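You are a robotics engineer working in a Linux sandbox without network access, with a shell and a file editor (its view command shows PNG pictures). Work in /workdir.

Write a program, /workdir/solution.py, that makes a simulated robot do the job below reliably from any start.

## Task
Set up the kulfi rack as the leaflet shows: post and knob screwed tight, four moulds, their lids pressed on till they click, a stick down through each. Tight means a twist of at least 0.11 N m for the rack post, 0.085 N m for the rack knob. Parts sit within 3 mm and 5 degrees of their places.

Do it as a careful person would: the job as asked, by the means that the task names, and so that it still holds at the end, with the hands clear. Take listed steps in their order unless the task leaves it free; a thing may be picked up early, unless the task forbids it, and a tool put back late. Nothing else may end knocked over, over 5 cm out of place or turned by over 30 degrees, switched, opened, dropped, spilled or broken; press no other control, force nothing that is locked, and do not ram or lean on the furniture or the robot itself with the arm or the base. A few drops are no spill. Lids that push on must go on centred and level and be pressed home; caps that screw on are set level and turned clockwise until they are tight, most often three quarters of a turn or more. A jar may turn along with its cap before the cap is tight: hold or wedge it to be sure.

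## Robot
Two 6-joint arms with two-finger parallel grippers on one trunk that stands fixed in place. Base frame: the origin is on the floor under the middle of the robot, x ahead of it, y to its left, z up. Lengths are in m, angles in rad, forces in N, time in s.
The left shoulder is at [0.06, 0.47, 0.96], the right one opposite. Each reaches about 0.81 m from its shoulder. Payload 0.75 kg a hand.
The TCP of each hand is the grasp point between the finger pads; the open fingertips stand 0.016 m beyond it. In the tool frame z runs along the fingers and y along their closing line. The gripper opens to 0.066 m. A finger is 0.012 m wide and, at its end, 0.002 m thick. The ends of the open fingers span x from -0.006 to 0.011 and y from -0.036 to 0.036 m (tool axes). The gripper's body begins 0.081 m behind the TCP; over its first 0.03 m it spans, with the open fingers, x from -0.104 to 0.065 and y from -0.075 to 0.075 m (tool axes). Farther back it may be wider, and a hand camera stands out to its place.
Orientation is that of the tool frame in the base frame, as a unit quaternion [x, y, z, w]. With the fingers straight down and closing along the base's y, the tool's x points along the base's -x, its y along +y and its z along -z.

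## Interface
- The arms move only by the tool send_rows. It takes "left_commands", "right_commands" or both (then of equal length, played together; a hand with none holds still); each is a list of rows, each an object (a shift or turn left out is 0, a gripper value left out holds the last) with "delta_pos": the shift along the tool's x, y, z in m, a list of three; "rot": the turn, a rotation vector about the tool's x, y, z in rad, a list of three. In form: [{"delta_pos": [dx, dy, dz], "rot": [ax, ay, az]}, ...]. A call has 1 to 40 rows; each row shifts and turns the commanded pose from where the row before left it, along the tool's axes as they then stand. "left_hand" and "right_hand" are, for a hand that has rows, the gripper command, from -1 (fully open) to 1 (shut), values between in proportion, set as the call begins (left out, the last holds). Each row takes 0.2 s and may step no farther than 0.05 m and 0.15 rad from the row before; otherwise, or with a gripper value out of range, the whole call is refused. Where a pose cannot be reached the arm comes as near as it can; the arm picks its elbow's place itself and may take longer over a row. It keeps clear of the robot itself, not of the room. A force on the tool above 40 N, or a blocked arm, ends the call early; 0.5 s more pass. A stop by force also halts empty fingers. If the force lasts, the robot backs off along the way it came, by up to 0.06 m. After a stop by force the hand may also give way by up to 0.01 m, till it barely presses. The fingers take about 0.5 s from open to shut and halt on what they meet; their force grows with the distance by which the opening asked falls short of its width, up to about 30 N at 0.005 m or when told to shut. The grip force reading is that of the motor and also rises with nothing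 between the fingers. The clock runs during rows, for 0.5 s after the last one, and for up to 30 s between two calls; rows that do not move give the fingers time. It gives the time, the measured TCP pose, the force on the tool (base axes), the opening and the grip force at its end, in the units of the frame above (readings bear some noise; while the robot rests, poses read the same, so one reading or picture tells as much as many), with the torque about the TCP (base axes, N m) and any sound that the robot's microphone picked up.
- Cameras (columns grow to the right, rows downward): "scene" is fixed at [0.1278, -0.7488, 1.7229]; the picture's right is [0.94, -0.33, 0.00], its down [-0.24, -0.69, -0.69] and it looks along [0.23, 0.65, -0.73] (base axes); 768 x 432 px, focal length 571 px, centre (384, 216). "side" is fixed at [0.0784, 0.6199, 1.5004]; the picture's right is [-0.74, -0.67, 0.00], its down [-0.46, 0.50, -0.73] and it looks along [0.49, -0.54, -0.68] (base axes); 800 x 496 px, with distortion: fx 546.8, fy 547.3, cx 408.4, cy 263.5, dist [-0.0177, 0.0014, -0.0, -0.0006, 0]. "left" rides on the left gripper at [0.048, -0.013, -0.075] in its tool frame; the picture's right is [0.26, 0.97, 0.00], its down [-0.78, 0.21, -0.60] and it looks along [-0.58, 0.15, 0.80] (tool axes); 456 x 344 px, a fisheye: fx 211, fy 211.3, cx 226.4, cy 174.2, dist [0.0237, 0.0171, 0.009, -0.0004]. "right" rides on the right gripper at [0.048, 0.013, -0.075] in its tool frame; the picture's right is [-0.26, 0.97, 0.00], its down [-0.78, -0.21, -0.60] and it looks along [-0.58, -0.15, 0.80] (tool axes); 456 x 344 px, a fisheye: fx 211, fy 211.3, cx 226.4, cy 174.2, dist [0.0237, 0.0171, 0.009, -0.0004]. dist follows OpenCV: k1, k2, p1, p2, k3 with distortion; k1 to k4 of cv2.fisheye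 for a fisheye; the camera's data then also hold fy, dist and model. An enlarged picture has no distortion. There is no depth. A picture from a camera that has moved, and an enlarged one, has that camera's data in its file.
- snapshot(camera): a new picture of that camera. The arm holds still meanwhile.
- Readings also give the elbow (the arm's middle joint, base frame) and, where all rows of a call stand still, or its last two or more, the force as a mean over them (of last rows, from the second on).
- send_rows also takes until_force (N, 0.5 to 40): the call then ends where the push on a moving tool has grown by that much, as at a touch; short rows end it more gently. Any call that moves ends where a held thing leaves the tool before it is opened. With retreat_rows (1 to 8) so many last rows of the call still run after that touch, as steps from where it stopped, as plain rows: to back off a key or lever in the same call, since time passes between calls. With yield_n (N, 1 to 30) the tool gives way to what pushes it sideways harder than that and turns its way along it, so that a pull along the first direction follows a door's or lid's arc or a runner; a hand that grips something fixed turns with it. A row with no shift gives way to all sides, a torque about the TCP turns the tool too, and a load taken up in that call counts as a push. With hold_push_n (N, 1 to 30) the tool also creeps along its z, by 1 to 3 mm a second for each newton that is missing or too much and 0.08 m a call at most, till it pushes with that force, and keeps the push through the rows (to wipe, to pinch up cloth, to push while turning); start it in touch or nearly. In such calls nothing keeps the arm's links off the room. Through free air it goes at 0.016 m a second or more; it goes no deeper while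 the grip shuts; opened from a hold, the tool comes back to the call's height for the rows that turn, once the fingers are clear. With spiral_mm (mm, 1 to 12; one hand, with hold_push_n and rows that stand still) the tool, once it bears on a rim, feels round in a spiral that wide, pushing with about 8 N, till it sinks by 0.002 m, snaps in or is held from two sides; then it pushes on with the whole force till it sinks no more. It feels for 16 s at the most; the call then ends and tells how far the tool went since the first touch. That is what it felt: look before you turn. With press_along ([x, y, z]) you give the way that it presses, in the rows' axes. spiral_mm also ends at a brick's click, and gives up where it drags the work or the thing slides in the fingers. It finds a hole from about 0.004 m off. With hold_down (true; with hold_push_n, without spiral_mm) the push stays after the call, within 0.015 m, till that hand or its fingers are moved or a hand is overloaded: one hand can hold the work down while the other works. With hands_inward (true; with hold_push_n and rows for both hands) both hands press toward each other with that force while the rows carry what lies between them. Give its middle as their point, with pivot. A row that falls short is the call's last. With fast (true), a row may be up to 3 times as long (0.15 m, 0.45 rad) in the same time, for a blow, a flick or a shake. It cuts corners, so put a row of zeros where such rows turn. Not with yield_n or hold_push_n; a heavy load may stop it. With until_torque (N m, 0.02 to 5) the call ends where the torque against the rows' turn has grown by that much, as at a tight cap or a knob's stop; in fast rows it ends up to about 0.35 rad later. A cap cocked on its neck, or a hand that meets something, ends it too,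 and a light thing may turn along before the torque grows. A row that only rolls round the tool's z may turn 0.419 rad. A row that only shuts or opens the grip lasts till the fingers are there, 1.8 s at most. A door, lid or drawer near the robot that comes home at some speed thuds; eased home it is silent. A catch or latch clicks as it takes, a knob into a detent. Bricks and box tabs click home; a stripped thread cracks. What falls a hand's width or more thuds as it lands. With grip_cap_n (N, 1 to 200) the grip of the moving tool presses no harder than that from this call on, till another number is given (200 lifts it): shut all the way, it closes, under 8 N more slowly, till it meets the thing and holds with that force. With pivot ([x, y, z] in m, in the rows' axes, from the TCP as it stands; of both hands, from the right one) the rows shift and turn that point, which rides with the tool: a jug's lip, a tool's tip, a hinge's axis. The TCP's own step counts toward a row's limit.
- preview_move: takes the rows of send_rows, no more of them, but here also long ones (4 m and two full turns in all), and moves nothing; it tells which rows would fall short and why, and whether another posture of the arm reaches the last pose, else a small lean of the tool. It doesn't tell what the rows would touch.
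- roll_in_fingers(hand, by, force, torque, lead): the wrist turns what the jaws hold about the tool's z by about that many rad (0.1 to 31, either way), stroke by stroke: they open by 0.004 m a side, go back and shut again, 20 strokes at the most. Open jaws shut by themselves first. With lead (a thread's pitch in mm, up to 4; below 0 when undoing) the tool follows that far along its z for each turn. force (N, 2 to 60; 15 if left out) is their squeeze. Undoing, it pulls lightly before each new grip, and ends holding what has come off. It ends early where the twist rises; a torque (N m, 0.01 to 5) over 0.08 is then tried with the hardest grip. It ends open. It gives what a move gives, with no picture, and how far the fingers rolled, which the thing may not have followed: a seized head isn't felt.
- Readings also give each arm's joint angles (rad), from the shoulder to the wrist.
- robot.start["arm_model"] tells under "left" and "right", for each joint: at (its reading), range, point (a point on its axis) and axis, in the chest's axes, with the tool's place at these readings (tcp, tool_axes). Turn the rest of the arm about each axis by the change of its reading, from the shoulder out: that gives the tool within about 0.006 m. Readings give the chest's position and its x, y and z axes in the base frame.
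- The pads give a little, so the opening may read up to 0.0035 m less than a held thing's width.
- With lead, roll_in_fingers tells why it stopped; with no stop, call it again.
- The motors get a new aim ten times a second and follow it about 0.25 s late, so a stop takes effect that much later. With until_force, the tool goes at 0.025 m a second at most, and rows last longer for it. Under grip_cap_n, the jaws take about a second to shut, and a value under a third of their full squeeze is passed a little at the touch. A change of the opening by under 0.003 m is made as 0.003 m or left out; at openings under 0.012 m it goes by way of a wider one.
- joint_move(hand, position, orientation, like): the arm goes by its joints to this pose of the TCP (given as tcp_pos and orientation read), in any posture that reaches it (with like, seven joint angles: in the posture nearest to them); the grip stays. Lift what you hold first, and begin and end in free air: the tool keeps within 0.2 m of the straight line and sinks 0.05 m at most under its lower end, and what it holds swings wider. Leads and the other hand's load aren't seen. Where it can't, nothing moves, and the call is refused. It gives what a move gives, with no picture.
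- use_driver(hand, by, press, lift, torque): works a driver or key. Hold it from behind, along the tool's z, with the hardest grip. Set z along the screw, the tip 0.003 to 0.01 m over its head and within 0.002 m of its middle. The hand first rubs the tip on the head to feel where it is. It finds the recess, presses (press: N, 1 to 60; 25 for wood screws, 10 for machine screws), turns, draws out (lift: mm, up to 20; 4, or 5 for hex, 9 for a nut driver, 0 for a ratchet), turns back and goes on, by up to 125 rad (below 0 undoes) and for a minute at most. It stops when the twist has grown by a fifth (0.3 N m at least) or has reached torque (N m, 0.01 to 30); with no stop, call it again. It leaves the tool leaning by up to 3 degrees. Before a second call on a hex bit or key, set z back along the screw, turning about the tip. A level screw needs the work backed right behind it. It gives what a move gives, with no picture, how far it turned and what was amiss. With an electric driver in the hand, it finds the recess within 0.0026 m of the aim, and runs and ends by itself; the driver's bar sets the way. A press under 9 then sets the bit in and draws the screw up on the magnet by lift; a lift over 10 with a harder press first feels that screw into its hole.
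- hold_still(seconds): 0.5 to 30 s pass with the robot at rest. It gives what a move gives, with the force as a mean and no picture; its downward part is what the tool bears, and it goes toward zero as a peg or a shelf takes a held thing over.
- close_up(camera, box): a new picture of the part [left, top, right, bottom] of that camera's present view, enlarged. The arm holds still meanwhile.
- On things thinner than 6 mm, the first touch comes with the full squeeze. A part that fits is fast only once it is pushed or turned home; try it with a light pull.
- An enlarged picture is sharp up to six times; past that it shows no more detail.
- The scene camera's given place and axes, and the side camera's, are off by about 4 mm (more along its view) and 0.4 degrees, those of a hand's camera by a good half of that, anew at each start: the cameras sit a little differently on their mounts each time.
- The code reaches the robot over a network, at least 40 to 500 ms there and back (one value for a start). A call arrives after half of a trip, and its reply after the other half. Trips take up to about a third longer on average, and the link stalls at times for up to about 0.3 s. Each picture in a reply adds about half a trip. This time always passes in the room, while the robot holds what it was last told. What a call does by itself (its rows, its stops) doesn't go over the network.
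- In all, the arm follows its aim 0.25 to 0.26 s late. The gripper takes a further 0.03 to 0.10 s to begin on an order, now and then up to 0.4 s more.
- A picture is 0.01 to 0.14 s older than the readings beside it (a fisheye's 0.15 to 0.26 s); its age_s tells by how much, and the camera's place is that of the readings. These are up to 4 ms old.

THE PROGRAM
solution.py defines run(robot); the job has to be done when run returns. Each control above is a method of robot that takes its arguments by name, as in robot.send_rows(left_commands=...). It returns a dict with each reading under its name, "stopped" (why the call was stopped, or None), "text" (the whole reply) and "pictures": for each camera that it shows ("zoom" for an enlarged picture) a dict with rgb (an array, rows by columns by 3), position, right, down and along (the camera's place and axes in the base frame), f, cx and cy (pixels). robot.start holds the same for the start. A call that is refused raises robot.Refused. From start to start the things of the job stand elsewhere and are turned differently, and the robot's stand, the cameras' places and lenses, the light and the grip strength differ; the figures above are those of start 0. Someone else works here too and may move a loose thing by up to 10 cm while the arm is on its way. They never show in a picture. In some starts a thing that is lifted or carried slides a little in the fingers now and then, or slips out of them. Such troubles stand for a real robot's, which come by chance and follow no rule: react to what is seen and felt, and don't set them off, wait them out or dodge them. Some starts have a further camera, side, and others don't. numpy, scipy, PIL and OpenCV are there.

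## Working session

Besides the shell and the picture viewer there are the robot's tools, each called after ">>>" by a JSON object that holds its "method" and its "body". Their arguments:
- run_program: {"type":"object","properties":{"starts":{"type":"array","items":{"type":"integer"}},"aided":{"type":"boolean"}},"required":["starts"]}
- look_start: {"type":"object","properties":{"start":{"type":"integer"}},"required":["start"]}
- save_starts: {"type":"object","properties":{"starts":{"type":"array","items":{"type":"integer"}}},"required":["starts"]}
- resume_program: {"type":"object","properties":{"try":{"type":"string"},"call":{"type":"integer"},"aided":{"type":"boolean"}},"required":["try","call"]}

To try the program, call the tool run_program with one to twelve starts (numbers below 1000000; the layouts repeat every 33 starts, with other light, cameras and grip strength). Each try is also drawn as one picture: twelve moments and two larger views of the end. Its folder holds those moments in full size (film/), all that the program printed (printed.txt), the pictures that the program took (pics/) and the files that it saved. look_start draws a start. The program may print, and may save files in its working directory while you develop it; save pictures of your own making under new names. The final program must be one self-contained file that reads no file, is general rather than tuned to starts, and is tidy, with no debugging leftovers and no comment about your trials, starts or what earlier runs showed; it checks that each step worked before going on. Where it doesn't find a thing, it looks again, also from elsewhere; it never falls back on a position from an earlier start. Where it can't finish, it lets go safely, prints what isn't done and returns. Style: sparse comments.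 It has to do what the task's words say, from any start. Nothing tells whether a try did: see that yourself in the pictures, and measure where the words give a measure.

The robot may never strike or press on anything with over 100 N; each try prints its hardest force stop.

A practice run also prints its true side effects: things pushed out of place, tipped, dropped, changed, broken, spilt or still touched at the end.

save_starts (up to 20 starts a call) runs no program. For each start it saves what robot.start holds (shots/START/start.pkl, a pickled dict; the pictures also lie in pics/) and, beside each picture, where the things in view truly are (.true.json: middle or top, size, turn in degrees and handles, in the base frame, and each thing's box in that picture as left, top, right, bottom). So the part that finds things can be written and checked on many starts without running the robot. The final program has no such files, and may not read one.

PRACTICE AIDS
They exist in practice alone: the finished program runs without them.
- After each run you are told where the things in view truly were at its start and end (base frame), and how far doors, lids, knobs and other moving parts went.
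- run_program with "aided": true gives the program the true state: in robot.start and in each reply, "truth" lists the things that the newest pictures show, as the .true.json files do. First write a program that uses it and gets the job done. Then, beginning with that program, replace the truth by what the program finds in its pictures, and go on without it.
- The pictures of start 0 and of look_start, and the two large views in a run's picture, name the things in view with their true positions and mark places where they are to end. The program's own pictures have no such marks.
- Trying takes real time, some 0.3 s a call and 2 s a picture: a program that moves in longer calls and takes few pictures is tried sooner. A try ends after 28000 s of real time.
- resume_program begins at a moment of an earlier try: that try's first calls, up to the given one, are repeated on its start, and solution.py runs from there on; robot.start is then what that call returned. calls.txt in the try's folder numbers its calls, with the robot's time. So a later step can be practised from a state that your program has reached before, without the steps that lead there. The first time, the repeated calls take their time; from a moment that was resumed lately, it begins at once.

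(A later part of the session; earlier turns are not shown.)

```bash
cd /workdir; cat dev/mdl.py dev/arm.py
```

```text
def turned(stuff, *steps):
    """A lathed part from (z0, z1, r0[, r1]) in millimetres."""
    return [Cone(stuff, *np.array(step) / 1000) for step in steps]


BOARD_TOP = .742
PLATE = .0967
HOLES = [(i * .038, j * .038) for i in (-1, 1) for j in (-1, 1)]
RACK = ([box(STEEL, (-.072, .072), (-.072, .072), (PLATE - .0025, PLATE), holes=HOLES, bore=.0214),
         box(STEEL, (-.072, .072), (-.072, .072), (0, .005)), Cone(STEEL, PLATE, .105, .0025)]
        + [Cone(STEEL, .005, PLATE - .0025, .003, at=(i * .0665, j * .0665)) for i in (-1, 1) for j in (-1, 1)])
POST = turned(STEEL, (0, 70.3, 6.55), (70.3, 73, 9, 11.2), (73, 97.5, 11.2), (97.5, 100, 11.2, 9.8), (100, 108.5, 2.5))
KNOB = turned(BLACK, (0, 15, 9.9), (15, 25.5, 18), (25.5, 28.5, 18, 11), (28.5, 30, 11, 3))
MOULD = turned(STEEL, (-83, 0, 8.1, 20.8), (0, 2.7, 26), (2.7, 14, 22.1))
LID = turned(PINK, (0, 10, 25), (10, 13.8, 24.6), (13.8, 22, 7.2))
STICK = turned(WOOD, (0, 135, 2.5))
BOARD = [box(GREEN, (-.18, .18), (-.43, .43), (-.012, 0))]
BLOCKS = [box(WOOD, (-.131, -.099), (.184, .216), (0, .03)), box(WOOD, (.095, .125), (-.3025, -.1625), (0, .04))]
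CRADLES = [box(WOOD, (u - .0045, u + .0045), (v - w, v + w), (0, h))
           for v in .15 + .075 * np.arange(4) for u, w, h in ((-.003, .019, .026), (.0455, .024, .019))]
TABLE = [box(WOOD, (-.2, .42), (-.85, .47), (-.04, -.012))]
BACKDROP = [Hull(OTHER, [(x, y, z) for x, z in ((.222, -.012), (.365, .255), (.42, .255), (.42, -.012)) for y in (-.13, .5)]),
            Cone(OTHER, -.012, .21, .135, at=(.335, -.53)), box(OTHER, (.42, .5), (-1, 1), (-.1, 1))]
STAND = [box(BLACK, (-.25, .172), (-.61, .61), (.78, .833))]


def loft(sections, side=1, out=0):
    """A black solid through the sections (z, x0, x1, y0, y1), in millimetres."""
    return Hull(BLACK, [(x / 1000, side * (y + out) / 1000, z / 1000) for z, x0, x1, *ys in sections for x in (x0, x1) for y in ys])


@lru_cache(None)
def jaws(millimetres):
    return [loft(sections, side, millimetres / 2) for sections in (TIPS, KNUCKLES) for side in (-1, 1)]


def fingers(opening):
    return jaws(round(opening * 4000) / 4)


TIPS = (16.03, -1.35, 8.43, .06, 2.11), (-20, -14.12, 15.81, 3.54, 17.57)
KNUCKLES = (-19, -15, 17, 3, 19), (-40, -23, 27, 5, 27), (-56, -29, 29, 6, 28), (-80, -29, 29, 6, 28)
PALM = [((-75, -22, 18, -75, 75), (-108, -33, 28, -75, 75)), ((-85, -38, 15, -22, 22), (-140, -38, 25, -22, 22)),
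        ((-93, -112, -62, -23, 23), (-135, -112, -30, -23, 23)), ((-72, 45, 67, 2, 24), (-100, 25, 67, 2, 24)),
        ((-135, -40, 40, -40, 40), (-230, -40, 40, -40, 40))]
LINK = turned(BLACK, (0, 300, 35))
# ---------------------------------------------------------------- arms

UPPER_ARM, FOREARM, HAND = .3059, .3, .1997
WRIST_TO_TOOL = np.array([[0., 0, 1], [0, 1, 0], [-1, 0, 0]])
WIDEST = .066


def pointing(heading, tilt, roll=0.):
    """Tool axes: fingers down, tipped forward toward the heading, rolled about themselves (degrees)."""
    heading, tilt, roll = np.radians([heading, tilt, roll])
    return about(2, heading) @ about(1, -tilt) @ np.diag([-1., 1, -1]) @ about(2, roll)


def about(axis, a):
    c, s = np.cos(a), np.sin(a)
    return np.array([[1, 0, 0], [0, c, -s], [0, s, c]] if axis == 0 else
                    [[c, 0, s], [0, 1, 0], [-s, 0, c]] if axis == 1 else [[c, -s, 0], [s, c, 0], [0, 0, 1]])


def beyond(value, limit, scale):
    return (np.maximum(value - limit, 0) / scale) ** 2


class Arm:
    """One arm with its camera. Poses are true ones; the readings are corrected by a Kalman filter."""

    # joint offsets, sag of four joints, camera mount, shift against the board, and what is left near the present pose
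    SPREAD = np.r_[.02, .02, .02, .05, .04, .05, .002, .003, .01, .01, [.003] * 3, [.004] * 3,
                   [.003] * 3, [.0008] * 3, [.002] * 3]

    def __init__(self, robot, name):
        self.robot, self.name = robot, name
        model, chest = robot.start['arm_model'][name], np.array(robot.start['chest position'])
        self.shoulder = chest + model['point'][1]
        tool = Pose(chest + model['tcp'], Rotation.from_matrix(np.array(model['tool_axes']).T).as_matrix())
        self.lens = View(robot.start['pictures'][name])
        self.mount = tool.inv @ self.lens.read
        self.palm = [loft(sections, np.sign(self.mount.p[1])) for sections in PALM]
        self.state, self.cov = np.zeros(len(self.SPREAD)), np.diag(self.SPREAD ** 2)
        self.read = self.aim = tool
        self.slack, self.side = np.zeros(6), np.zeros(6)
        self.tool, self.part = Body('tool', []), None
        self.note(robot.start)

    def joints(self, pose):
        """Joint angles for a pose (the arm taken as straight where it is out of reach), and the wrist's distance."""
        d = pose.p - HAND * pose.z - self.shoulder
        far, heading = np.linalg.norm(d), np.arctan2(d[1], d[0])
        bend = np.arccos(np.clip((far ** 2 - UPPER_ARM ** 2 - FOREARM ** 2) / (2 * UPPER_ARM * FOREARM), -1, 1))
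        lean = np.arctan2(np.hypot(d[0], d[1]), d[2]) - np.arctan2(FOREARM * np.sin(bend), UPPER_ARM + FOREARM * np.cos(bend))
        M = (about(2, heading) @ about(1, lean + bend - np.pi / 2)).T @ pose.R @ WRIST_TO_TOOL.T
        return np.array([heading, lean, bend, np.arctan2(M[1, 0], -M[2, 0]), np.arccos(np.clip(M[0, 0], -1, 1)),
                         np.arctan2(M[0, 1], M[0, 2])]), far

    def chain(self, q):
        """The tool's pose, and a point on and the direction of each joint's axis."""
        R, p, points, axes = np.eye(3), self.shoulder, [], []
        for a, axis, length in zip(q - [0, np.pi / 2, 0, 0, 0, 0], (2, 1, 1, 0, 1, 0), (0, UPPER_ARM, 0, FOREARM, 0, HAND)):
            points.append(p)
            axes.append(R[:, axis])
            R = R @ about(axis, a)
            p = p + length * R[:, 0]
        return Pose(p, R @ WRIST_TO_TOOL), np.array(points), np.array(axes)

    def strain(self, pose):
        """What a pose costs for being near the arm's limits; infinite beyond them."""
        q, far = self.joints(pose)
        near = np.array([far, -far, q[1], abs(q[3]), -q[4], q[4], abs(q[5])])
        if (near > [.597, -.2, 1.36, 2.7, -.25, 2.05, 2.85]).any():
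            return np.inf
        return beyond(near, [.55, -.3, 1.15, 1.5, -.6, 1.8, 1.6], [.025, .08, .15, 1.2, .3, .25, 1.2]).sum()

    def bodies(self, pose, opening):
        """Fingertips, the rest of the hand, and the forearm."""
        elbow, wrist = self.chain(self.joints(pose)[0])[1][3:5]
        return [Body('tips', fingers(opening)[:2], pose), Body('hand', fingers(opening)[2:] + self.palm, pose),
                Body('forearm', LINK, Pose(elbow, swing(Z, wrist - elbow)))]

    def loads(self, q):
        tool, points, axes = self.chain(q)
        weights = [(.8, (points[1] + points[2]) / 2), (.7, (points[2] + 2 * points[4]) / 3), (.75, tool @ [-.02, 0, -.1])]
        moments = np.array([9.81 * sum(m * (c - points[j]) for m, c in weights[min(j - 1, 2):]) for j in range(1, 5)])
        return moments[:, 0] * axes[1:5, 1] - moments[:, 1] * axes[1:5, 0]

    def corrected(self, read, state):
        q = self.joints(read)[0]
        true = self.chain(q + state[:6] + np.r_[0, state[6:10] * self.loads(q), 0])[0]
        return (true @ (self.chain(q)[0].inv @ read)).shifted(state[16:19]).twisted(state[19:])

    def eye(self, state):
        return self.mount.twisted(state[10:16])

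    @property
    def pose(self):
        return self.tool.pose

    def as_read(self, pose):
        read = pose
        for _ in range(4):
            read = read.twisted(self.corrected(read, self.state).twist_to(pose))
        return read

    def camera(self):
        """The camera's pose, and how it hangs on the filter's state."""
        states = self.state + np.eye(len(self.state) + 1, len(self.state), -1) * 1e-5
        at = [self.corrected(self.read, s) @ self.eye(s) for s in states]
        return at[0], np.array([at[0].twist_to(other) for other in at[1:]]).T / 1e-5

    def learn(self, H, change, cov):
        """Takes over a picture's estimate: H @ state has changed by so much and now has this covariance."""
        before = H @ self.cov @ H.T
        gain = self.cov @ H.T @ np.linalg.inv(before)
        self.state = self.state + gain @ change
        self.cov = self.cov - gain @ (before - cov) @ gain.T
        self.tool.pose = self.corrected(self.read, self.state)

    def take(self, read):
        moved = self.read.twist_to(read)
        way = np.linalg.norm(moved[:3]) / .15 + np.linalg.norm(moved[3:]) / .8
        kept = np.r_[np.ones(19), np.full(6, np.exp(-way))]
        self.state, self.read, self.angles = self.state * kept, read, self.joints(read)[0]
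        self.cov = self.cov * np.outer(kept, kept) + np.diag((1 - kept ** 2) * self.SPREAD ** 2)
        self.cov[16:18, 16:18] += np.eye(2) * .0003 ** 2
        self.tool.pose = self.corrected(read, self.state)

    def note(self, reply):
        self.reply, n = reply, self.name
        self.take(Pose(reply[n + '_tcp_pos'], Rotation.from_quat(reply[n + '_orientation']).as_matrix()))
        self.opening, self.squeeze, self.force = reply[n + '_opening'], reply[n + '_grasp_force'], np.array(reply[n + '_force'])
        return reply

    def send(self, aims, opening=None, **options):
        """Commands one row for each aim."""
        if opening is not None:
            options[self.name + '_hand'] = float(np.clip(1 - 2 * opening / WIDEST, -1, 1))
        rows = []
        for aim in aims:
            t = self.aim.twist_to(aim)
            n = int(max(np.linalg.norm(t[:3]) / .048, np.linalg.norm(t[3:]) / .145)) + 1
            rows += [{'delta_pos': (t[:3] / n @ self.aim.toward(aim, i / n).R).tolist(),
                      'rot': (t[3:] / n @ self.aim.R).tolist()} for i in range(n)]
            self.aim = aim
        for i in range(0, len(rows), 40):
            reply = self.note(self.robot.send_rows(**{self.name + '_commands': rows[i:i + 40]}, **options))
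            if reply['stopped']:
                break
        trace(self, 'send', len(rows), options)  #D
        return reply

    def play(self, q):
        """How far the command has to lead each joint against its load, and half the width of its dead band."""
        load = np.r_[0, self.loads(q), 0]
        return (self.slack - [0, .004, 0, 0, 0, 0] - load * [0, .0032, .0013, .003, .009, 0],
                [.0015, .005, .003, .002, .003, .002] + abs(load) * [0, .0018, .0006, 0, 0, 0])

    def sync(self):
        """Makes the commanded pose known again."""
        self.aim, self.side = self.chain(self.angles + self.play(self.angles)[0])[0], np.zeros(6)
        self.note(self.robot.joint_move(hand=self.name, position=self.aim.p.tolist(), like=self.reply[self.name + '_joint angles'],
                                        orientation=Rotation.from_matrix(self.aim.R).as_quat().tolist()))
        trace(self, 'sync')  #D

    def follow(self, path, still=1, free=True, **options):
        """Goes through joint angles as read, leading each joint by its friction, which it learns in free air."""
        start = turning = self.angles
        aims = []
        for q in path:
            sag, band = self.play(q)
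            self.side = np.where(abs(q - turning) > .0005 + .15 * band, np.sign(q - turning), self.side)
            step = ((q - turning) * self.side > 0) * (q - turning)
            turning = turning + step
            self.slack *= np.exp(-np.linalg.norm(step[:3]) / 2)
            aims.append(self.chain(q + sag + self.side * band)[0])
        reply = self.send(aims + aims[-1:] * still, **options)
        miss = path[-1] - self.angles
        friction(self, free, start)  #D
        if free:
            moving = (miss * self.side > 0) | (abs(self.angles - start) > .003)
            self.slack += np.clip([.35, .6, .5, .15, .3, .15] * miss * moving, -.008, .008)
        return reply

    def move(self, *poses, step=.004, turn=.1, **options):
        """Goes in straight lines."""
        reads = [self.read]
        for goal in map(self.as_read, poses):
            at, t = reads[-1], reads[-1].twist_to(goal)
            n = int(max(np.linalg.norm(t[:3]) / step, np.linalg.norm(t[3:]) / turn)) + 1
            reads += [at.twisted(t * (i + 1) / n) for i in range(n)]
        return self.follow([self.joints(read)[0] for read in reads[1:]], **options)

    def sweep(self, *corners):
        """Joint angles along straight lines between the corners, about a row apart."""
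        path = []
        for a, b in zip(corners, corners[1:]):
            n = int(np.max(abs(b - a) / [.055, .06, .09, .11, .1, .13])) + 1
            path += list(np.linspace(a, b, n + 1)[1:])
        return path

    def settle(self, pose, point=(0, 0, 0), within=.0008, height=.002, angle=.02, tries=5):
        """Goes to a pose till the given point of the tool is there."""
        for _ in range(tries):
            self.move(pose)
            miss = pose @ point - self.pose @ point
            if np.hypot(*miss[:2]) < within and abs(miss[2]) < height and np.linalg.norm(self.pose.twist_to(pose)[3:]) < angle:
                return True
        return False

    def roll(self, angle, step=.4, sink=0., **options):
        """Turns the wrist alone, going down by sink for each radian; returns the angle made."""
        n, before = int(abs(angle) / step) + 1, self.reply[self.name + '_joint angles'][-1]
        rows = [{'delta_pos': [0, 0, sink * angle / n], 'rot': [0, 0, angle / n]}] * n
        self.note(self.robot.send_rows(**{self.name + '_commands': rows}, **options))
        self.aim = self.aim @ Pose(Z * sink * angle, about(2, angle))
        trace(self, 'roll', round(angle, 2), round(self.reply[self.name + '_joint angles'][-1] - before, 3), options)  #D
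        return self.reply[self.name + '_joint angles'][-1] - before

    def grip(self, opening, **options):
        return self.send([self.aim] * 4, opening=opening, **options)

    def picture(self, focus=None):
        """The camera's view, or the part of it around a focus (point, radius)."""
        box = None
        if focus:
            Q = self.camera()[0].inv @ focus[0]
            half = np.clip(self.lens.f[0] * focus[1] / np.linalg.norm(Q), 38, 150)
            middle = np.clip(self.lens.px(Q), half, self.lens.size - half)
            box = np.r_[middle - half, middle + half].astype(int).tolist()
        reply = self.robot.close_up(camera=self.name, box=box) if box else self.robot.snapshot(camera=self.name)
        view = View(reply['pictures']['zoom' if box else self.name])
        self.take(view.read @ self.mount.inv)
        record(self, reply['pictures']['zoom' if box else self.name], box, reply)  #D
        return view
```

```bash
cd /workdir; cat dev/plan.py; sed -n 1,260p dev/job.py
```

```text
# ---------------------------------------------------------------- planning

class Trouble(Exception):
    pass


class Room:
    """What a hand has to keep clear of; the fingertips may come close to the things in floor."""

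    def __init__(self, bodies, floor):
        self.all, self.floor = Obstacles(bodies), Obstacles([b for b in bodies if b in floor])
        self.rest = Obstacles([b for b in bodies if b not in floor])

    def gap(self, arm, pose, opening, least=.002):
        tips, *hand = arm.bodies(pose, opening)
        gap = self.all.gap(hand, .014, least)
        if gap > least:
            gap = min(self.rest.gap([tips], gap, least), self.floor.gap([tips], .006) + .0085)
        return gap

    def best(self, arm, poses, opening, lifts=(0, .02, .05), extra=lambda pose: 0, limit=np.inf):
        """The cheapest of the poses, counting the way down to it, and its cost."""
        strains = [max(arm.strain(pose.shifted(Z * h)) for h in (lifts[0], lifts[-1])) + extra(pose) for pose in poses]
        found = None
        for i in np.argsort(strains):
            cost = strains[i]
            for h in lifts:
                if cost < limit:
                    gap = self.gap(arm, poses[i].shifted(Z * h), opening)
                    cost = max(cost, strains[i] + beyond(-gap, -.014, .005) if gap > .003 else np.inf)
            if cost < limit:
                found, limit = poses[i], cost
        return found, limit if found else np.inf


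def route(arm, goal, bodies, opening):
    """Joint angles on a free way to the goal."""
    obstacles, ends = Obstacles(bodies), (arm.pose, goal)
    first, last = (arm.joints(pose)[0] for pose in ends)

    def gap(pose, least=-1):
        load = [arm.part.at(pose @ arm.part.local)] if arm.part else []
        return obstacles.gap(arm.bodies(pose, opening) + load, .025, least)

    spare = [gap(pose) - .003 for pose in ends]
    lift, fold, rng = np.eye(6)[1], np.array([0, -1, 1.2, 0, 0, 0]), np.random.default_rng(0)
    ways = [(first - a * lift, last - b * lift) for a, b in ((0, 0), (.08, .08), (0, .16), (.16, 0), (.16, .16), (.28, .28))]
    ways += [(first - a * lift, first - a * lift + b * fold, last - a * lift + b * fold, last - a * lift)
             for a in (.1, .25) for b in (.3, .6)]
    backs = [[arm.joints(end.shifted(d))[0] for d in (Z * .05 - end.z * .05, Z * .12 - end.z * .1)] for end in ends]
    ways += [(a, b) for a in backs[0] for b in backs[1]] + [(*backs[0], *backs[1][::-1])]
    for a, b, share in rng.uniform(0, [.3, .3, 1], (25, 3)):
        middle = first + share * (last - first) - .3 * lift + rng.normal(0, [.25, .2, .3, .2, .3, .2])
        ways.append((first - a * lift, np.clip(middle, [-2, -.9, .3, -2.7, .25, -2.8], [2, 1.3, 2.5, 2.7, 2.05, 2.8]), last - b * lift))
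    for (margin, growth), way in product(((.02, .15), (.01, .03)), ways):
        path = arm.sweep(first, *way, last)
        for q in sorted(path, key=lambda q: rng.random()):
            pose = arm.chain(q)[0]
            need = min(margin, *(s + growth * np.linalg.norm(pose.p - end.p) for s, end in zip(spare, ends)))
            if gap(pose, need) < need:
                break
        else:
            return path
    log('no way', spare, obstacles.nearest, first, last)  #D
    return None
# ---------------------------------------------------------------- seeing and going

TURNS = range(0, 360, 15)


def lying(shift, turn=.002):
    """The spread of a thing that stays on its support."""
    return np.diag([shift, shift, .0003, .002, .002, turn])


def loose(shift, turn):
    return np.diag([shift] * 3 + [turn] * 3)


def bearing(a, b):
    return np.degrees(np.arctan2(b[1] - a[1], b[0] - a[0]))


def apart(a, b):
    return np.hypot(a[0] - b[0], a[1] - b[1])


class Cell:
    """The two arms and what they know of the bench."""

    def __init__(self, robot):
        self.robot, self.left, self.right = robot, Arm(robot, 'left'), Arm(robot, 'right')
        self.board = Body('board', BOARD)
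        self.table, self.blocks = Body('table', TABLE, carrier=self.board), Body('blocks', BLOCKS, carrier=self.board)
        self.cradles = Body('cradles', CRADLES, carrier=self.board)
        self.rough = [self.table, self.cradles, Body('backdrop', BACKDROP, carrier=self.board), Body('stand', STAND)]
        self.rack, self.parts = Body('rack', RACK), []

    def other(self, arm):
        return self.right if arm is self.left else self.left

    def around(self, arm, but=()):
        """All that the arm could meet."""
        other = self.other(arm)
        things = [self.board, self.blocks, self.rack] + self.rough + self.parts
        return [b for b in things if b not in but] + other.bodies(other.pose, other.opening)

    def room(self, arm, but=(), floor=()):
        return Room(self.around(arm, but), [self.board, self.table, *floor])

    def fit(self, arm, view, free, only=None):
        pose, H = arm.camera()
        camera, tool = Body('camera', [], pose), arm.pose
        arm.tool.ride(camera)
        bodies = self.around(arm) + [Body('fingers', fingers(arm.opening), carrier=arm.tool)]
        traced = only or [self.board, self.blocks, self.rack] + [b for b in self.parts if not b.follows(arm.tool)
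                                                                 and not b.follows(self.other(arm).tool)]
        fit = Fit([view], camera, bodies, {camera: np.linalg.cholesky(H @ arm.cov @ H.T), **free}, traced + list(free))
        arm.tool.carrier, arm.tool.local = None, tool
        return fit

    def look(self, arm, free=None, only=None, focus=None):
        """Corrects the arm, and the free bodies, by a picture; a focus (point, radius) enlarges it."""
        fit = self.fit(arm, arm.picture(focus), free or {}, only)
        pose, H = arm.camera()
        arm.learn(H, pose.twist_to(fit.camera.pose), fit.covariance(fit.camera))
        sighted(arm, fit, pose, free or {})  #D
        return fit

    def calibrate(self, arm):
        """Finds how the camera sits on the hand, from the fingertips."""
        view, pose, H = arm.picture(), arm.eye(arm.state), np.eye(len(arm.state))[10:16]
        camera, tips = Body('camera', [], pose), Body('tips', fingers(arm.opening)[:2])
        bodies = [tips, Body('knuckles', fingers(arm.opening)[2:])]
        fit = Fit([view], camera, bodies, {camera: np.linalg.cholesky(H @ arm.cov @ H.T)}, [tips])
        arm.learn(H, pose.twist_to(camera.pose), fit.covariance(camera))
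        log('mount', arm.state[10:16] * 1000, fit.seen(tips))  #D

    def go(self, arm, goal, opening=None, first=True):
        """Travels through free air, sending the other arm home if it is in the way."""
        way = lambda: route(arm, goal, self.around(arm, [arm.part]), max(opening or 0, arm.opening))
        path = way() or (first and self.park(self.other(arm), False) and way())
        if not path:
            raise Trouble('no free way')
        errors = np.linspace(arm.angles - arm.joints(arm.pose)[0], arm.joints(arm.as_read(goal))[0] - path[-1], len(path) + 1)
        arm.follow(path + errors[1:], still=2, opening=opening)
        log('  go miss', (arm.pose.twist_to(goal) * 1000).round(), 'q', path[-1].round(2))  #D

    def park(self, arm, first=True):
        side = np.sign(arm.shoulder[1])
        home = Pose([.3, side * .42, 1.02], pointing(-side * 10, 10))
        if np.linalg.norm(arm.pose.p - home.p) > .03:
            self.go(arm, home, first=first)
            return True

    def watch(self, arm, point, across, keep):
        """Places the arm to see the point, crosswise to another direction and clear of the bodies in keep."""
        own = bearing(arm.shoulder, point)
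        poses = [Pose(point - R @ [0, 0, far], R) for far in (.14, .17) for tilt in (50, 62)
                 for R in (pointing(own + k, tilt) for k in range(-45, 46, 15))]
        room = Room(self.around(arm) + keep, [self.board])
        blind = lambda pose: 6 * (unit(pose.z * [1, 1, 0]) @ unit(across * [1, 1, 0])) ** 4 + 10 * apart(pose.p, point)
        pose = room.best(arm, [p for p in poses if room.all.gap(arm.bodies(p, WIDEST), .026, .025) > .025], WIDEST, (0,), blind)[0]
        if pose is None:
            raise Trouble('no place to watch from')
        if np.linalg.norm(arm.pose.p - pose.p) > .035:
            self.go(arm, pose, WIDEST)
            self.look(arm)


# ---------------------------------------------------------------- handling

class Part(Body):
    """A round part: where it is gripped (height, width, how deep, hand's tilts against its axis), and its lowest point."""
    KINDS = dict(post=(POST, .087, .022, .003, range(30, 70, 10), 0), knob=(KNOB, .02, .036, .008, range(20, 70, 10), 0),
                 mould=(MOULD, .0135, .0442, .008, range(70, 110, 5), -.083), lid=(LID, .018, .0144, .012, range(10, 70, 10), 0),
                 stick=(STICK, .123, .005, .008, range(10, 50, 10), 0))

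    def __init__(self, name, pose):
        pieces, self.height, self.width, self.depth, self.tilts, foot = self.KINDS[name]
        super().__init__(name, pieces, pose)
        self.foot, self.opening = Z * foot, min(self.width + .02, .06)

    def grasp(self, heading, tilt):
        R = pointing(heading, tilt)
        if self.name == 'lid':
            corner = R @ [.0084, 0, .016]
            return Pose(Z * (.0146 - corner[2]) - (R @ [.0035, 0, .0135]) * [1, 1, 0], R)
        return Pose(Z * self.height - R @ [.0025, 0, self.depth], R)


class Hands(Cell):
    def plan(self, arm, part, goal):
        """The best grasp, in the part's frame, for bringing it to the goal, and its cost."""
        here, there = self.room(arm, [part], [self.cradles]), self.room(arm, [part], [self.rack] + self.seated())
        options = []
        for tilt in part.tilts:
            grasps = [part.grasp(k, tilt) for k in TURNS]
            pose, a = here.best(arm, [part.pose @ g for g in grasps], part.opening)
            b = there.best(arm, [goal @ g for g in grasps], part.opening, (.005, .03, .06))[1] if pose else 0
            options.append((a + b + tilt / 50, pose and part.pose.inv @ pose))
        log('plan', part.name, [round(float(o[0]), 1) for o in options])  #D
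        return min(options, key=lambda option: option[0])[::-1]

    def seated(self):
        return [part for part in self.parts if part.carrier is self.rack]

    def pick(self, arm, part, grasp):
        self.go(arm, (part.pose @ grasp).shifted(Z * .05), part.opening)
        self.look(arm, {part: lying(.003)})
        arm.settle((part.pose @ grasp).shifted(Z * .018), within=.001)
        self.look(arm, {part: lying(.001)})
        arm.move((part.pose @ grasp).shifted(Z * .004))
        arm.settle(part.pose @ grasp, height=.001, tries=4)
        log('at grasp', (part.pose @ grasp).twist_to(arm.pose) * 1000)  #D
        arm.grip(0)
        arm.part, part.cov = part, loose(.001, .01) ** 2
        part.ride(arm.tool)
        arm.move(arm.pose.shifted(Z * .06), step=.005, still=2)

    def measure(self, arm, anchors, point, watcher=None, shift=.0005, turn=.004):
        """Finds the held part against the anchors, with one camera or two; it may have slid and turned by so much."""
        part = arm.part
        fit = self.look(arm, {part: np.linalg.cholesky(part.cov + loose(shift, turn) ** 2)}, anchors)
        depth = np.r_[unit(part.pose.p - fit.camera.pose.p), 0, 0, 0] * .002
        part.cov = fit.covariance(part) + np.outer(depth, depth) + loose(.0003, .003) ** 2
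        if watcher:
            fit = self.look(watcher, {part: np.linalg.cholesky(part.cov)}, anchors, (point, .035))
            part.cov = fit.covariance(part)
        return fit

    def aim(self, arm, foot):
        """The hand's pose with the held part's foot at a point, righting the part if it leans."""
        part = arm.part
        if (part.carried @ part.local.z)[2] < np.cos(.025):
            part.carried = swing(part.carried @ part.local.z, Z) @ part.carried
        return Pose(foot - part.carried @ (part.local @ part.foot), part.carried)

    def hover(self, arm, mouth, anchors, within=.001):
        """Brings the held part's foot a few millimetres over a point, watched by the other hand."""
        part, watcher = arm.part, self.other(arm)
        seat = Pose(mouth - part.foot)
        poses = [seat @ Pose(R=about(2, np.radians(k))) @ part.local.inv for k in range(0, 360, 10)]
        at = self.room(arm, [part], anchors).best(arm, poses, part.opening, (0, .03))[0]
        part.carried = at.R
        self.go(arm, self.aim(arm, mouth + Z * .035 + (mouth - self.rack.pose.p) * [.3, .3, 0]))
        self.measure(arm, None, mouth, shift=.002, turn=.04)
        self.watch(watcher, mouth, at.z, arm.bodies(at, part.opening))
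        arm.move(self.aim(arm, mouth + Z * .025))
        for height in .018, .011, .006, .004:
            arm.move(self.aim(arm, mouth + Z * height))
            self.measure(arm, anchors, mouth, watcher)
            log('over', (part.pose @ part.foot - mouth) * 1000, part.pose.z)  #D
            if height < .015 and apart(part.pose @ part.foot, mouth) < within:
                break
        arm.move(self.aim(arm, mouth + Z * .003))
        log('over', (part.pose @ part.foot - mouth) * 1000, part.pose.z)  #D

    def enter(self, arm, mouth, depth):
        """Lowers the held part's foot into a mouth, feeling round for it if need be; tells whether it went that deep."""
        part = arm.part
        sunk = lambda: mouth[2] - (part.pose @ part.foot)[2] > depth
        arm.move(self.aim(arm, mouth - Z * (depth + .003)), step=.001, free=False)
        log('enter', (part.pose @ part.foot - mouth) * 1000)  #D
        for radius in .001, .002:
            if not sunk():
                turns = np.linspace(0, 2 * np.pi, 9)
                ring = [mouth + [radius * np.cos(a), radius * np.sin(a), -depth - .005] for a in turns]
                arm.move(*[self.aim(arm, p) for p in ring + [mouth - Z * (depth + .005)]], step=.001, free=False)
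                log('enter', (part.pose @ part.foot - mouth) * 1000)  #D
        return sunk()

    def release(self, arm, carrier, pose):
        part, arm.part = arm.part, None
        arm.grip(part.opening)
        part.ride(carrier)
        part.pose = pose
        arm.move(arm.pose.shifted(Z * .035 - arm.pose.z * .02), step=.005)
        self.look(self.other(arm), {part: loose(.002, .02)}, focus=(part.pose.p, .05))
        log('left at', (pose.inv @ part.pose))  #D
        part.pose = pose
        self.park(self.other(arm))

    def drag(self, spot):
        arm, rack = self.right, self.rack
        grasps = [Pose(R=about(2, k * np.pi / 2)) @ Pose([-.038, 0, PLATE + .006], pointing(0, tilt))
                  for k in range(4) for tilt in (0, 10, 20, 30)]
        pose = self.room(arm, [rack]).best(arm, [rack.pose @ g for g in grasps], .058, extra=lambda p: p.z[2] * -5)[0]
        grasp = rack.pose.inv @ pose
        self.go(arm, pose.shifted(Z * .05), .058)
        self.look(arm, {rack: lying(.003, .02)})
        arm.settle((rack.pose @ grasp).shifted(Z * .022), within=.001)
        self.look(arm)
        arm.move(rack.pose @ grasp)
        arm.grip(0)
        rack.ride(arm.tool)
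        arm.move(arm.pose.shifted((spot - rack.pose.p) * [1, 1, 0] + Z * .002), step=.005)
        rack.ride(None)
        rack.pose = Pose([*rack.pose.p[:2], BOARD_TOP], swing(rack.pose.z, Z) @ rack.pose.R)
        arm.grip(.058)
        arm.move(arm.pose.shifted(Z * .05), step=.005, still=2)
        self.look(arm, {rack: lying(.005, .06)})

    def set_on(self, part, top, stud, anchors):
        """Sets the post or the knob on a stud of that length which stands on top."""
        arm = self.left
        self.pick(arm, part, self.plan(arm, part, Pose(top))[0])
        self.measure(arm, None, top, shift=.002, turn=.04)
        self.hover(arm, top + Z * stud, anchors)
        self.enter(arm, top + Z * stud, .003)
        self.measure(arm, anchors, top + Z * stud, self.right, .002, .02)
        log('foot', (part.pose @ part.foot - top) * 1000)  #D
        self.release(arm, self.rack, Pose(top + Z * (stud - .003)))

    def find_rack(self, arm, turn):
        """Finds the rack again after it has turned by an angle known only roughly."""
        view, before, best = arm.picture(), self.rack.pose, -1
        for a in np.arange(-turn, turn + .01, .2):
            self.rack.pose = before @ Pose(R=about(2, a))
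            fit = self.fit(arm, view, {self.rack: lying(.003, .08)})
            if fit.seen(self.rack)[1] > best:
                best, found = fit.seen(self.rack)[1], self.rack.pose
        self.rack.pose = found
        self.look(arm, {self.rack: lying(.002, .02)})
```

```bash
cd /workdir; sed -n 260,400p dev/job.py; cat dev/devlog.py dev/e6.py dev/e7.py dev/lg.sh dev/dbg.py
```

```text
    def straddle(self, part, depth):
        """Sets the open right hand upright round the post or the knob."""
        arm = self.right
        pose = lambda: Pose(part.pose @ [0, 0, part.height + depth], pointing(bearing(arm.shoulder, part.pose.p), 0))
        self.go(arm, pose().shifted(Z * .045), part.opening)
        self.look(arm, {self.rack: lying(.003, .03)})
        arm.settle(pose().shifted(Z * .02), tries=3)
        self.look(arm)
        arm.settle(pose(), tries=3)

    def screw(self, part, depth):
        arm, made = self.right, 0
        self.park(self.left)
        self.straddle(part, depth)
        for stroke in range(11):
            arm.roll(-2.4 - arm.angles[5])
            arm.grip(0)
            arm.send([arm.aim.shifted(-Z * .002)])
            for _ in range(4):
                made += arm.roll(1.2, .3, .00016)
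                twist = arm.reply['right_wrist_torque'][2]
                if twist > .17:
                    break
            arm.send([arm.aim.shifted(Z * .002)])
            arm.grip(part.opening)
            if twist > .17:
                break
        log('screwed', made, twist)  #D
        arm.roll(-arm.angles[5])
        arm.move(arm.pose.shifted(Z * .045), step=.005)
        part.local = Pose(Z * (PLATE + .1 * (part is self.knob)))
        self.find_rack(arm, .8)

    def offer(self, arm, holes):
        """Turns the rack by its knob till one of these holes faces the arm; returns that hole."""
        def aside(hole, turn=0):
            at = self.rack.pose @ [*hole, 0]
            return abs((bearing(self.rack.pose.p, at) - turn - bearing(self.rack.pose.p, arm.shoulder) + 180) % 360 - 180)

        if min(map(aside, holes)) > 62:
            turn = min(range(20, 271, 5), key=lambda t: max(sorted(aside(h, t) for h in holes)[:2]) + t / 50)
            self.spin(np.radians(turn))
        return min(holes, key=aside)

    def spin(self, angle):
        arm = self.right
        self.park(self.left)
        self.straddle(self.knob, .007)
        arm.roll(-angle / 2)
        arm.grip(0)
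        arm.move(arm.pose.shifted(Z * .007), free=False)
        made = arm.roll(angle, .12)
        arm.grip(self.knob.opening)
        arm.roll(-angle / 2)
        arm.move(arm.pose.shifted(Z * .04), step=.005)
        self.rack.pose = self.rack.pose @ Pose(R=about(2, -made))
        self.find_rack(arm, .2)
        self.park(arm)

    def put_mould(self, part, hole):
        arm, top = self.left, self.rack.pose @ [*hole, PLATE]
        self.pick(arm, part, self.plan(arm, part, Pose(top + Z * .012))[0])
        self.measure(arm, None, top, shift=.002, turn=.04)
        self.hover(arm, top, [self.rack], .003)
        arm.move(self.aim(arm, top + part.foot + Z * .035))
        self.measure(arm, [self.rack], top, self.right)
        log('foot', (part.pose.p - top) * 1000, part.pose.z)  #D
        room = self.room(arm, [part], [self.rack])
        low = next(h for h in np.arange(.002, .04, .002) if room.gap(arm, self.aim(arm, top + part.foot + Z * h), part.opening) > .008)
        arm.move(self.aim(arm, top + part.foot + Z * low), step=.002, free=False)
        log('foot', low, (part.pose.p - top) * 1000, part.pose.z)  #D
        self.release(arm, self.rack, Pose(top))

    def put_lid(self, part, mould):
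        arm, top = self.right, mould.pose @ [0, 0, .014]
        self.pick(arm, part, self.plan(arm, part, Pose(top - Z * .011))[0])
        self.measure(arm, None, top, shift=.002, turn=.04)
        self.hover(arm, top, [mould, self.rack])
        for h in (-.002, -.006, -.011, -.016, -.022, -.03, -.04):
            arm.move(self.aim(arm, top + Z * h), step=.001, free=False)
            log('foot', h, (part.pose.p - top) * 1000, part.pose.z, arm.reply['text'].count('click'))  #D
            if 'click' in arm.reply['text']:
                break
        self.measure(arm, [mould, self.rack], top, self.left)
        log('foot', (part.pose.p - top) * 1000, part.pose.z)  #D
        arm.move(arm.pose, free=False)
        self.release(arm, self.rack, Pose(top - Z * .011))

    def put_stick(self, part, lid):
        arm, top = self.right, lid.pose @ [0, 0, .022]
        self.pick(arm, part, self.plan(arm, part, Pose(top - Z * .1))[0])
        self.measure(arm, None, top, shift=.002, turn=.04)
        self.hover(arm, top, [lid])
        self.enter(arm, top, .004)
        for h in (-.012, -.05, -.095, -.105):
            arm.move(self.aim(arm, top + Z * h), step=.002, free=False)
            log('foot', h, (part.pose.p - top) * 1000, part.pose.z)  #D
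            if part.pose.p[2] - top[2] > h + .008:
                break
        self.measure(arm, [lid], top, self.left)
        self.release(arm, self.rack, Pose(top - Z * .1))
import pickle
LOG=open('log.txt','w'); REC=[]; FR=[]
def fmt(x):
    if isinstance(x,Pose): return f'<{np.round(x.p*1000,1).tolist()} z{np.round(x.z,3).tolist()}>'.replace(', ',' ')
    if isinstance(x,np.ndarray): return '['+' '.join(f'{v:.4g}' for v in np.round(x.ravel(),3 if abs(x).max()<1.01 else 2 if abs(x).max()<7 else 1)+0)+']'
    if isinstance(x,float): return f'{x:.4g}'
    if isinstance(x,tuple): return '('+' '.join(fmt(v) for v in x)+')'
    return str(x)
def log(*a): print(*[fmt(x) for x in a],file=LOG,flush=True)
def trace(A,what,*a):
    r=A.reply; e=A.aim.twist_to(A.read)
    extra=[l for l in r['text'].split('\n') if not l.startswith(('left_','right_','chest','time_s','left joints','right joints'))]
    log(' .',round(r['time_s']),A.name[0],what,*[x for x in a if x],(A.pose.p*1000).round(1),'lag',(e[:3]*1000).round(),'F',A.force.round(),'Tz',r[A.name+'_wrist_torque'][2],'op',round(A.opening*1e4)/10,round(A.squeeze),*extra)
def record(A,pic,box,reply,cam=None):
    pic=dict(pic); pic['rgb']=cv2.imencode('.jpg',np.ascontiguousarray(pic['rgb'][...,::-1]),[1,95,cv2.IMWRITE_JPEG_SAMPLING_FACTOR,0x111111])[1]
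    REC.append(dict(pic=pic,cam=cam or A.name,zoom=box,arm=A.name,op=A.opening,hand=(A.pose.p,A.pose.R),eye=(A.camera()[0].p,A.camera()[0].R),truth=reply.get('truth')))
def sighted(A,f,before,free):
    t=before.twist_to(f.camera.pose); o=f.outlines[0]
    REC[-1].update(eye=(f.camera.pose.p,f.camera.pose.R),uv=o.uv,w=f.weight,bodies=[(b.name,b.pose.p,b.pose.R) for b in f.bodies],before=(before.p,before.R))
    log('pic',len(REC)-1,A.name[0],'zoom' if REC[-1]['zoom'] else '',(t[:3]*1000).round(1),np.degrees(t[3:]).round(1),len(f.weight),round(float(f.weight.mean()),2) if len(f.weight) else 0,*[(b.name,b.pose,f.seen(b)[0],round(float(f.seen(b)[1]),2)) for b in free])
def friction(A,free,start):
    q=A.angles; FR.append(dict(arm=A.name,q=q,load=A.loads(q),lag=A.joints(A.aim)[0]-q,side=A.side.copy(),free=free,moved=q-start,slack=A.slack.copy()))
def tru(*names):
    if REC[-1]['truth']: log('TRUE',*[(t['name'].split()[-1],t['centre'],t['yaw'],t['tilt']) for t in REC[-1]['truth'] if any(n in t['name'] for n in names)])
def dump(robot): pickle.dump(dict(rec=REC,start=robot.start,fr=FR),open('rec.pkl','wb'))
def trueworld(J,T):
    B=[t for t in T if t['name']=='green parts board'][0]['centre']; J.board.pose=Pose([B[0],B[1],.742])
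    for t in T:
        c=np.array(t['centre']); n=t['name']; add=lambda n,p:J.parts.append(Part(n,p))
        if n=='kulfi rack': J.rack.pose=Pose([c[0],c[1],.742],rot(Z*np.radians(t['yaw']+90)))
        if n=='rack post': add('post',Pose(c-.0545*Z))
        if n=='rack knob': add('knob',Pose(c-.015*Z))
        if n=='bamboo stick': add('stick',Pose(c-.0675*Z))
        if n=='kulfi mould': add('mould',Pose(c+[.0345,0,0],swing(Z,X)) if t['tilt']>45 else Pose(c+.0345*Z))
        if n=='mould lid':
            R=rot(Y*np.radians(t['tilt'])); add('lid',Pose(c-.011*R[:,2],R))
def named(J,n): return [b for b in J.parts if b.name==n]
def run(robot):
    J=Hands(robot)
    try: main(robot,J,J.left,J.right)
    finally: dump(robot)
def main(robot,J,L,R):
    L.sync(); R.sync(); trueworld(J,robot.start['truth']); B=J.board.pose; rack=J.rack
    post,knob=named(J,'post')[0],named(J,'knob')[0]; J.knob=knob
    J.go(R,Pose([B.p[0]-.1,B.p[1]-.2,.95],pointing(30,10))); J.calibrate(R); J.look(R)
    J.go(L,Pose([B.p[0]-.13,B.p[1]+.27,.95],pointing(-30,10))); J.calibrate(L); J.look(L)
    J.drag(np.array([.335,-.09,.742])); J.park(R)
    log('## post'); J.set_on(post,rack.pose@[0,0,PLATE],.0083,[rack]); J.screw(post,.003); tru('rack'); J.park(R)
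    log('## knob'); J.set_on(knob,post.pose@[0,0,.1],.009,[post]); J.screw(knob,.007); tru('rack'); J.park(R)
    holes=list(HOLES); moulds=sorted(named(J,'mould'),key=lambda b:-b.pose.p[1]); at={}
    for m in moulds:
        log('## mould'); h=J.offer(L,holes); holes.remove(h); at[h]=m; J.put_mould(m,h); tru('kulfi rack')
    holes=list(HOLES); lids=sorted(named(J,'lid'),key=lambda b:b.pose.p[0]); on={}; J.park(L)
    for m in lids[:2]:
        log('## lid'); h=J.offer(R,holes); holes.remove(h); on[h]=m; J.put_lid(m,at[h]); tru('lid')
    holes=list(on)
    for m in sorted(named(J,'stick'),key=lambda b:b.pose.p[1])[:2]:
        log('## stick'); h=J.offer(R,holes); holes.remove(h); J.put_stick(m,on[h]); tru('stick')
    J.park(R); J.park(L)
def run(robot):
    J=Hands(robot); L=J.left; L.sync(); J.right.sync(); trueworld(J,robot.start['truth'])
    J.go(L,Pose([.335,-.02,.96],pointing(-60,40)))
    q0=L.joints(L.aim)[0]; r0=L.joints(L.read)[0]; D=[]
    amp=np.array([.8,3,1.5,1.5,1.5,1.5])*1e-3
    for k in list(range(0,12))+list(range(12,-14,-1))+list(range(-14,4)):
        L.send([L.chain(q0+amp*k)[0]]*2); a=L.joints(L.read)[0]; ja=np.array(L.reply['left_joint angles'])[[0,1,3,4,5,6]]
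        L.note(robot.hold_still(seconds=1.)); D.append((amp*k+q0-r0,a-r0,L.joints(L.read)[0]-r0,ja))
    pickle.dump(D,open('id.pkl','wb'))
# lg.sh RUN [grep -v pattern]
cat /workdir/runs/$1*/log.txt | awk '!/^ \. / || /heard|stopp/' | grep -Ev "${2:-^pic|go miss|^mount}" | cut -c1-${3:-200}
import sys,pickle,json,glob; sys.path.insert(0,'/workdir/dev')
exec(open('/workdir/dev/vis.py').read()); exec(open('/workdir/dev/mdl.py').read())
from mont import mont
np.set_printoptions(suppress=True,linewidth=200)
def things(start):
    th={}
    for f in glob.glob(f'/workdir/shots/{start%33}/pics/*.true.json'):
        for t in json.load(open(f))['things']: th[(t['name'],tuple(t['centre']))]=t
    return list(th.values())
def world(start):
    T=things(start); B=[t for t in T if t['name']=='green parts board'][0]['centre']; B=Pose([B[0],B[1],.742])
    W=[Body('board',BOARD,B),Body('table',TABLE,B),Body('blocks',BLOCKS,B)]
    for t in T:
        c=np.array(t['centre']); n=t['name']
        if n=='kulfi rack': W.append(Body('rack',RACK,Pose([c[0],c[1],.742])))
        if n=='rack post': W.append(Body('post',POST,Pose([c[0],c[1],.742])))
        if n=='rack knob': W.append(Body('knob',KNOB,Pose([c[0],c[1],.742])))
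        if n=='bamboo stick': W.append(Body('stick',STICK,Pose([c[0],c[1],.742])))
        if n=='kulfi mould': W.append(Body('mould',MOULD,Pose(c+[.0355,0,0],swing(Z,X))))
        if n=='mould lid':
            R=rot(Y*np.radians(t['tilt'])); W.append(Body('lid',LID,Pose(c-.011*R[:,2],R)))
    return W
def mount(start,name):
    m=start['arm_model'][name]; T=Pose(np.array(m['tcp'])+start['chest position'],Rotation.from_matrix(np.array(m['tool_axes']).T).as_matrix())
    return T.inv@View(start['pictures'][name]).read
def draw(fit,k=2,vi=0):
    v=fit.views[vi]; o=fit.outlines[vi]; n0=sum(len(x.P) for x in fit.outlines[:vi])
    im=cv2.resize(np.clip(v.rgb,0,255).astype(np.uint8)[...,::-1],None,fx=k,fy=k,interpolation=cv2.INTER_CUBIC)
    for u,w in zip((o.uv+.5)*k-.5,fit.weight[n0:]): cv2.circle(im,(int(u[0]*16),int(u[1]*16)),14,(255,0,0) if w>.5 else (0,0,255),-1,cv2.LINE_AA,4)
    return im

def load(run): return pickle.load(open(glob.glob(f'/workdir/runs/{run}*/rec.pkl')[0],'rb'))
def image(r,dots=True,w=456):
    im=cv2.imdecode(r['pic']['rgb'],1); k=w/im.shape[1]; im=cv2.resize(im,None,fx=k,fy=k,interpolation=cv2.INTER_CUBIC)
    if dots and 'uv' in r:
        for u,x in zip((r['uv']+.5)*k-.5,r['w']): cv2.circle(im,(int(u[0]*16),int(u[1]*16)),11,(255,0,0) if x>.5 else (0,0,255),-1,cv2.LINE_AA,4)
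    return im
def show(run,idx,cols=4,w=456,dots=1,out='/tmp/a.png'):
    R=load(run)['rec']; idx=[i for i in idx if i<len(R)]
    mont([image(R[i],dots,w) for i in idx],cols,w,out,idx)
if __name__=='__main__' and len(sys.argv)>2: show(sys.argv[1],eval(sys.argv[2]),*map(int,sys.argv[3:]))
SHAPES=dict(board=BOARD,blocks=BLOCKS,rack=RACK,table=TABLE,cradles=CRADLES,backdrop=BACKDROP,stand=STAND,post=POST,knob=KNOB,mould=MOULD,lid=LID,stick=STICK)
def view(r): return View({**r['pic'],'rgb':cv2.imdecode(r['pic']['rgb'],1)[...,::-1]})
def scene(r,otherop=.03):
    W=[]
    for n,p,R in r['bodies']:
        pc=SHAPES.get(n) or (fingers(r['op']) if n=='fingers' else fingers(otherop)[:2] if n=='tips' else fingers(otherop)[2:] if n=='hand' else None)
        if pc: W.append(Body(n,pc,Pose(p,R)))
    return W,Body('camera',[],Pose(*r['eye']))
```

```bash
cd /workdir; ls runs/019_start12; tail -n 15 runs/019_start12/calls.txt; sh dev/lg.sh 019 | tail -n 70
```

```text
calls.txt
film
film.png
log.txt
pics
printed.txt
rec.pkl
solution.py
337 706.3 s send_rows
338 706.7 s snapshot
339 712.2 s send_rows
340 712.6 s snapshot
341 715.5 s send_rows
342 717.2 s send_rows
343 717.6 s snapshot
344 718.4 s close_up
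345 720.2 s send_rows
346 720.6 s snapshot
347 721.4 s close_up
348 723.2 s send_rows
349 726.9 s send_rows
350 727.3 s snapshot
351 728.1 s close_up
## post
plan post [0.9, 0.9, 1.3, 1.6]
at grasp [0.04 0.54 -0.3 -2.29 0.5 5.69]
over [1.7 -0.3 16.2] [-0.01 0.008 1]
over [2.1 -0.9 12.3] [-0.011 0.009 1]
over [1.09 0.36 6.31] [-0.01 0.008 1]
over [-1.51 -0.54 3.02] [-0.002 0.007 1]
over [-2.24 -0.36 1.38] [0.001 0.007 1]
enter [-0.29 -2.18 -1.48]
enter [0.6 -1.8 -4.69]
foot [-0.07 0.1 4.6]
left at <[-0.9 -0.1 -0.2] z[-0.005 0.0 1.0]>
screwed 26.31 0.23
TRUE (post [0.335, -0.095, 0.893] 157 0) (knob [0.28, 0.262, 0.757] 83 0) (rack [0.335, -0.095, 0.794] -138 0)
## knob
plan knob [inf, 2.4, 1.5, 1.9, 3.8]
at grasp [0.65 -0.21 0.32 -2.68 -3.21 -2.31]
over [0.2 -1.9 18.1] [0.007 -0.032 0.999]
over [0.3 -0.2 8.8] [0.008 -0.005 1]
over [-0.38 -0.47 6.81] [0.007 0.001 1]
enter [-0.89 -0.52 -2.77]
enter [-0.67 -0.96 -2.77]
enter [-0.6 -0.62 -2.75]
foot [-0.18 -0.31 6.38]
left at <[-1.1 -0.8 0.8] z[-0.02 -0.013 1.0]>
screwed 38.27 0.62
TRUE (post [0.336, -0.093, 0.893] 120 0) (knob [0.336, -0.093, 0.953] 106 0) (rack [0.336, -0.093, 0.794] -174 0)
## mould
plan mould [1.8, 2.0, 2.0, 2.8, 5.4, inf, inf, inf]
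at grasp [-0.04 -0.16 -0.6 1.92 -1.82 -4.05]
over [-5 1.4 19.3] [0.005 -0.001 1]
over [-2 1.4 10.6] [0.008 -0.003 1]
over [0.02 0.94 2.42] [0.005 -0.005 1]
foot [-0.7 2.1 33.2] [0.009 -0.019 1]
foot 0.014 [1.1 -1.5 14.6] [0.006 -0.017 1]
left at <[-0.8 0.9 -1.2] z[0.005 0.01 1.0]>
TRUE (rack [0.336, -0.093, 0.794] -174 0)
## mould
plan mould [1.6, 1.7, 1.8, 2.0, 2.4, 3.1, 3.8, 7.2]
at grasp [1.25 -0.59 1.99 -0.98 -3.58 -1.09]
over [1.3 0.2 17.7] [0 -0.002 1]
over [0.9 1.2 11.2] [0.002 -0.003 1]
over [-0.72 1.05 1.8] [0.005 -0.005 1]
foot [-0.4 -0.5 34.6] [-0.013 -0.014 1]
foot 0.002 [-0.77 -1.28 3.95] [-0.019 -0.015 1]
left at <[2.6 -0.6 -0.9] z[-0.029 0.004 1.0]>
TRUE (rack [0.331, -0.098, 0.794] 25 0)
## mould
plan mould [3.7, 5.1, 4.5, 3.6, inf, inf, inf, inf]
at grasp [0.26 0.22 0.38 -1.75 -3.94 2.73]
over [-0.9 1.7 16.6] [-0.016 -0.007 1]
over [-1.4 0.4 8.9] [-0.02 -0.004 1]
over [0.02 -0.1 3.59] [-0.019 -0.004 1]
foot [-6.2 2.7 35] [-0.01 -0.013 1]
```

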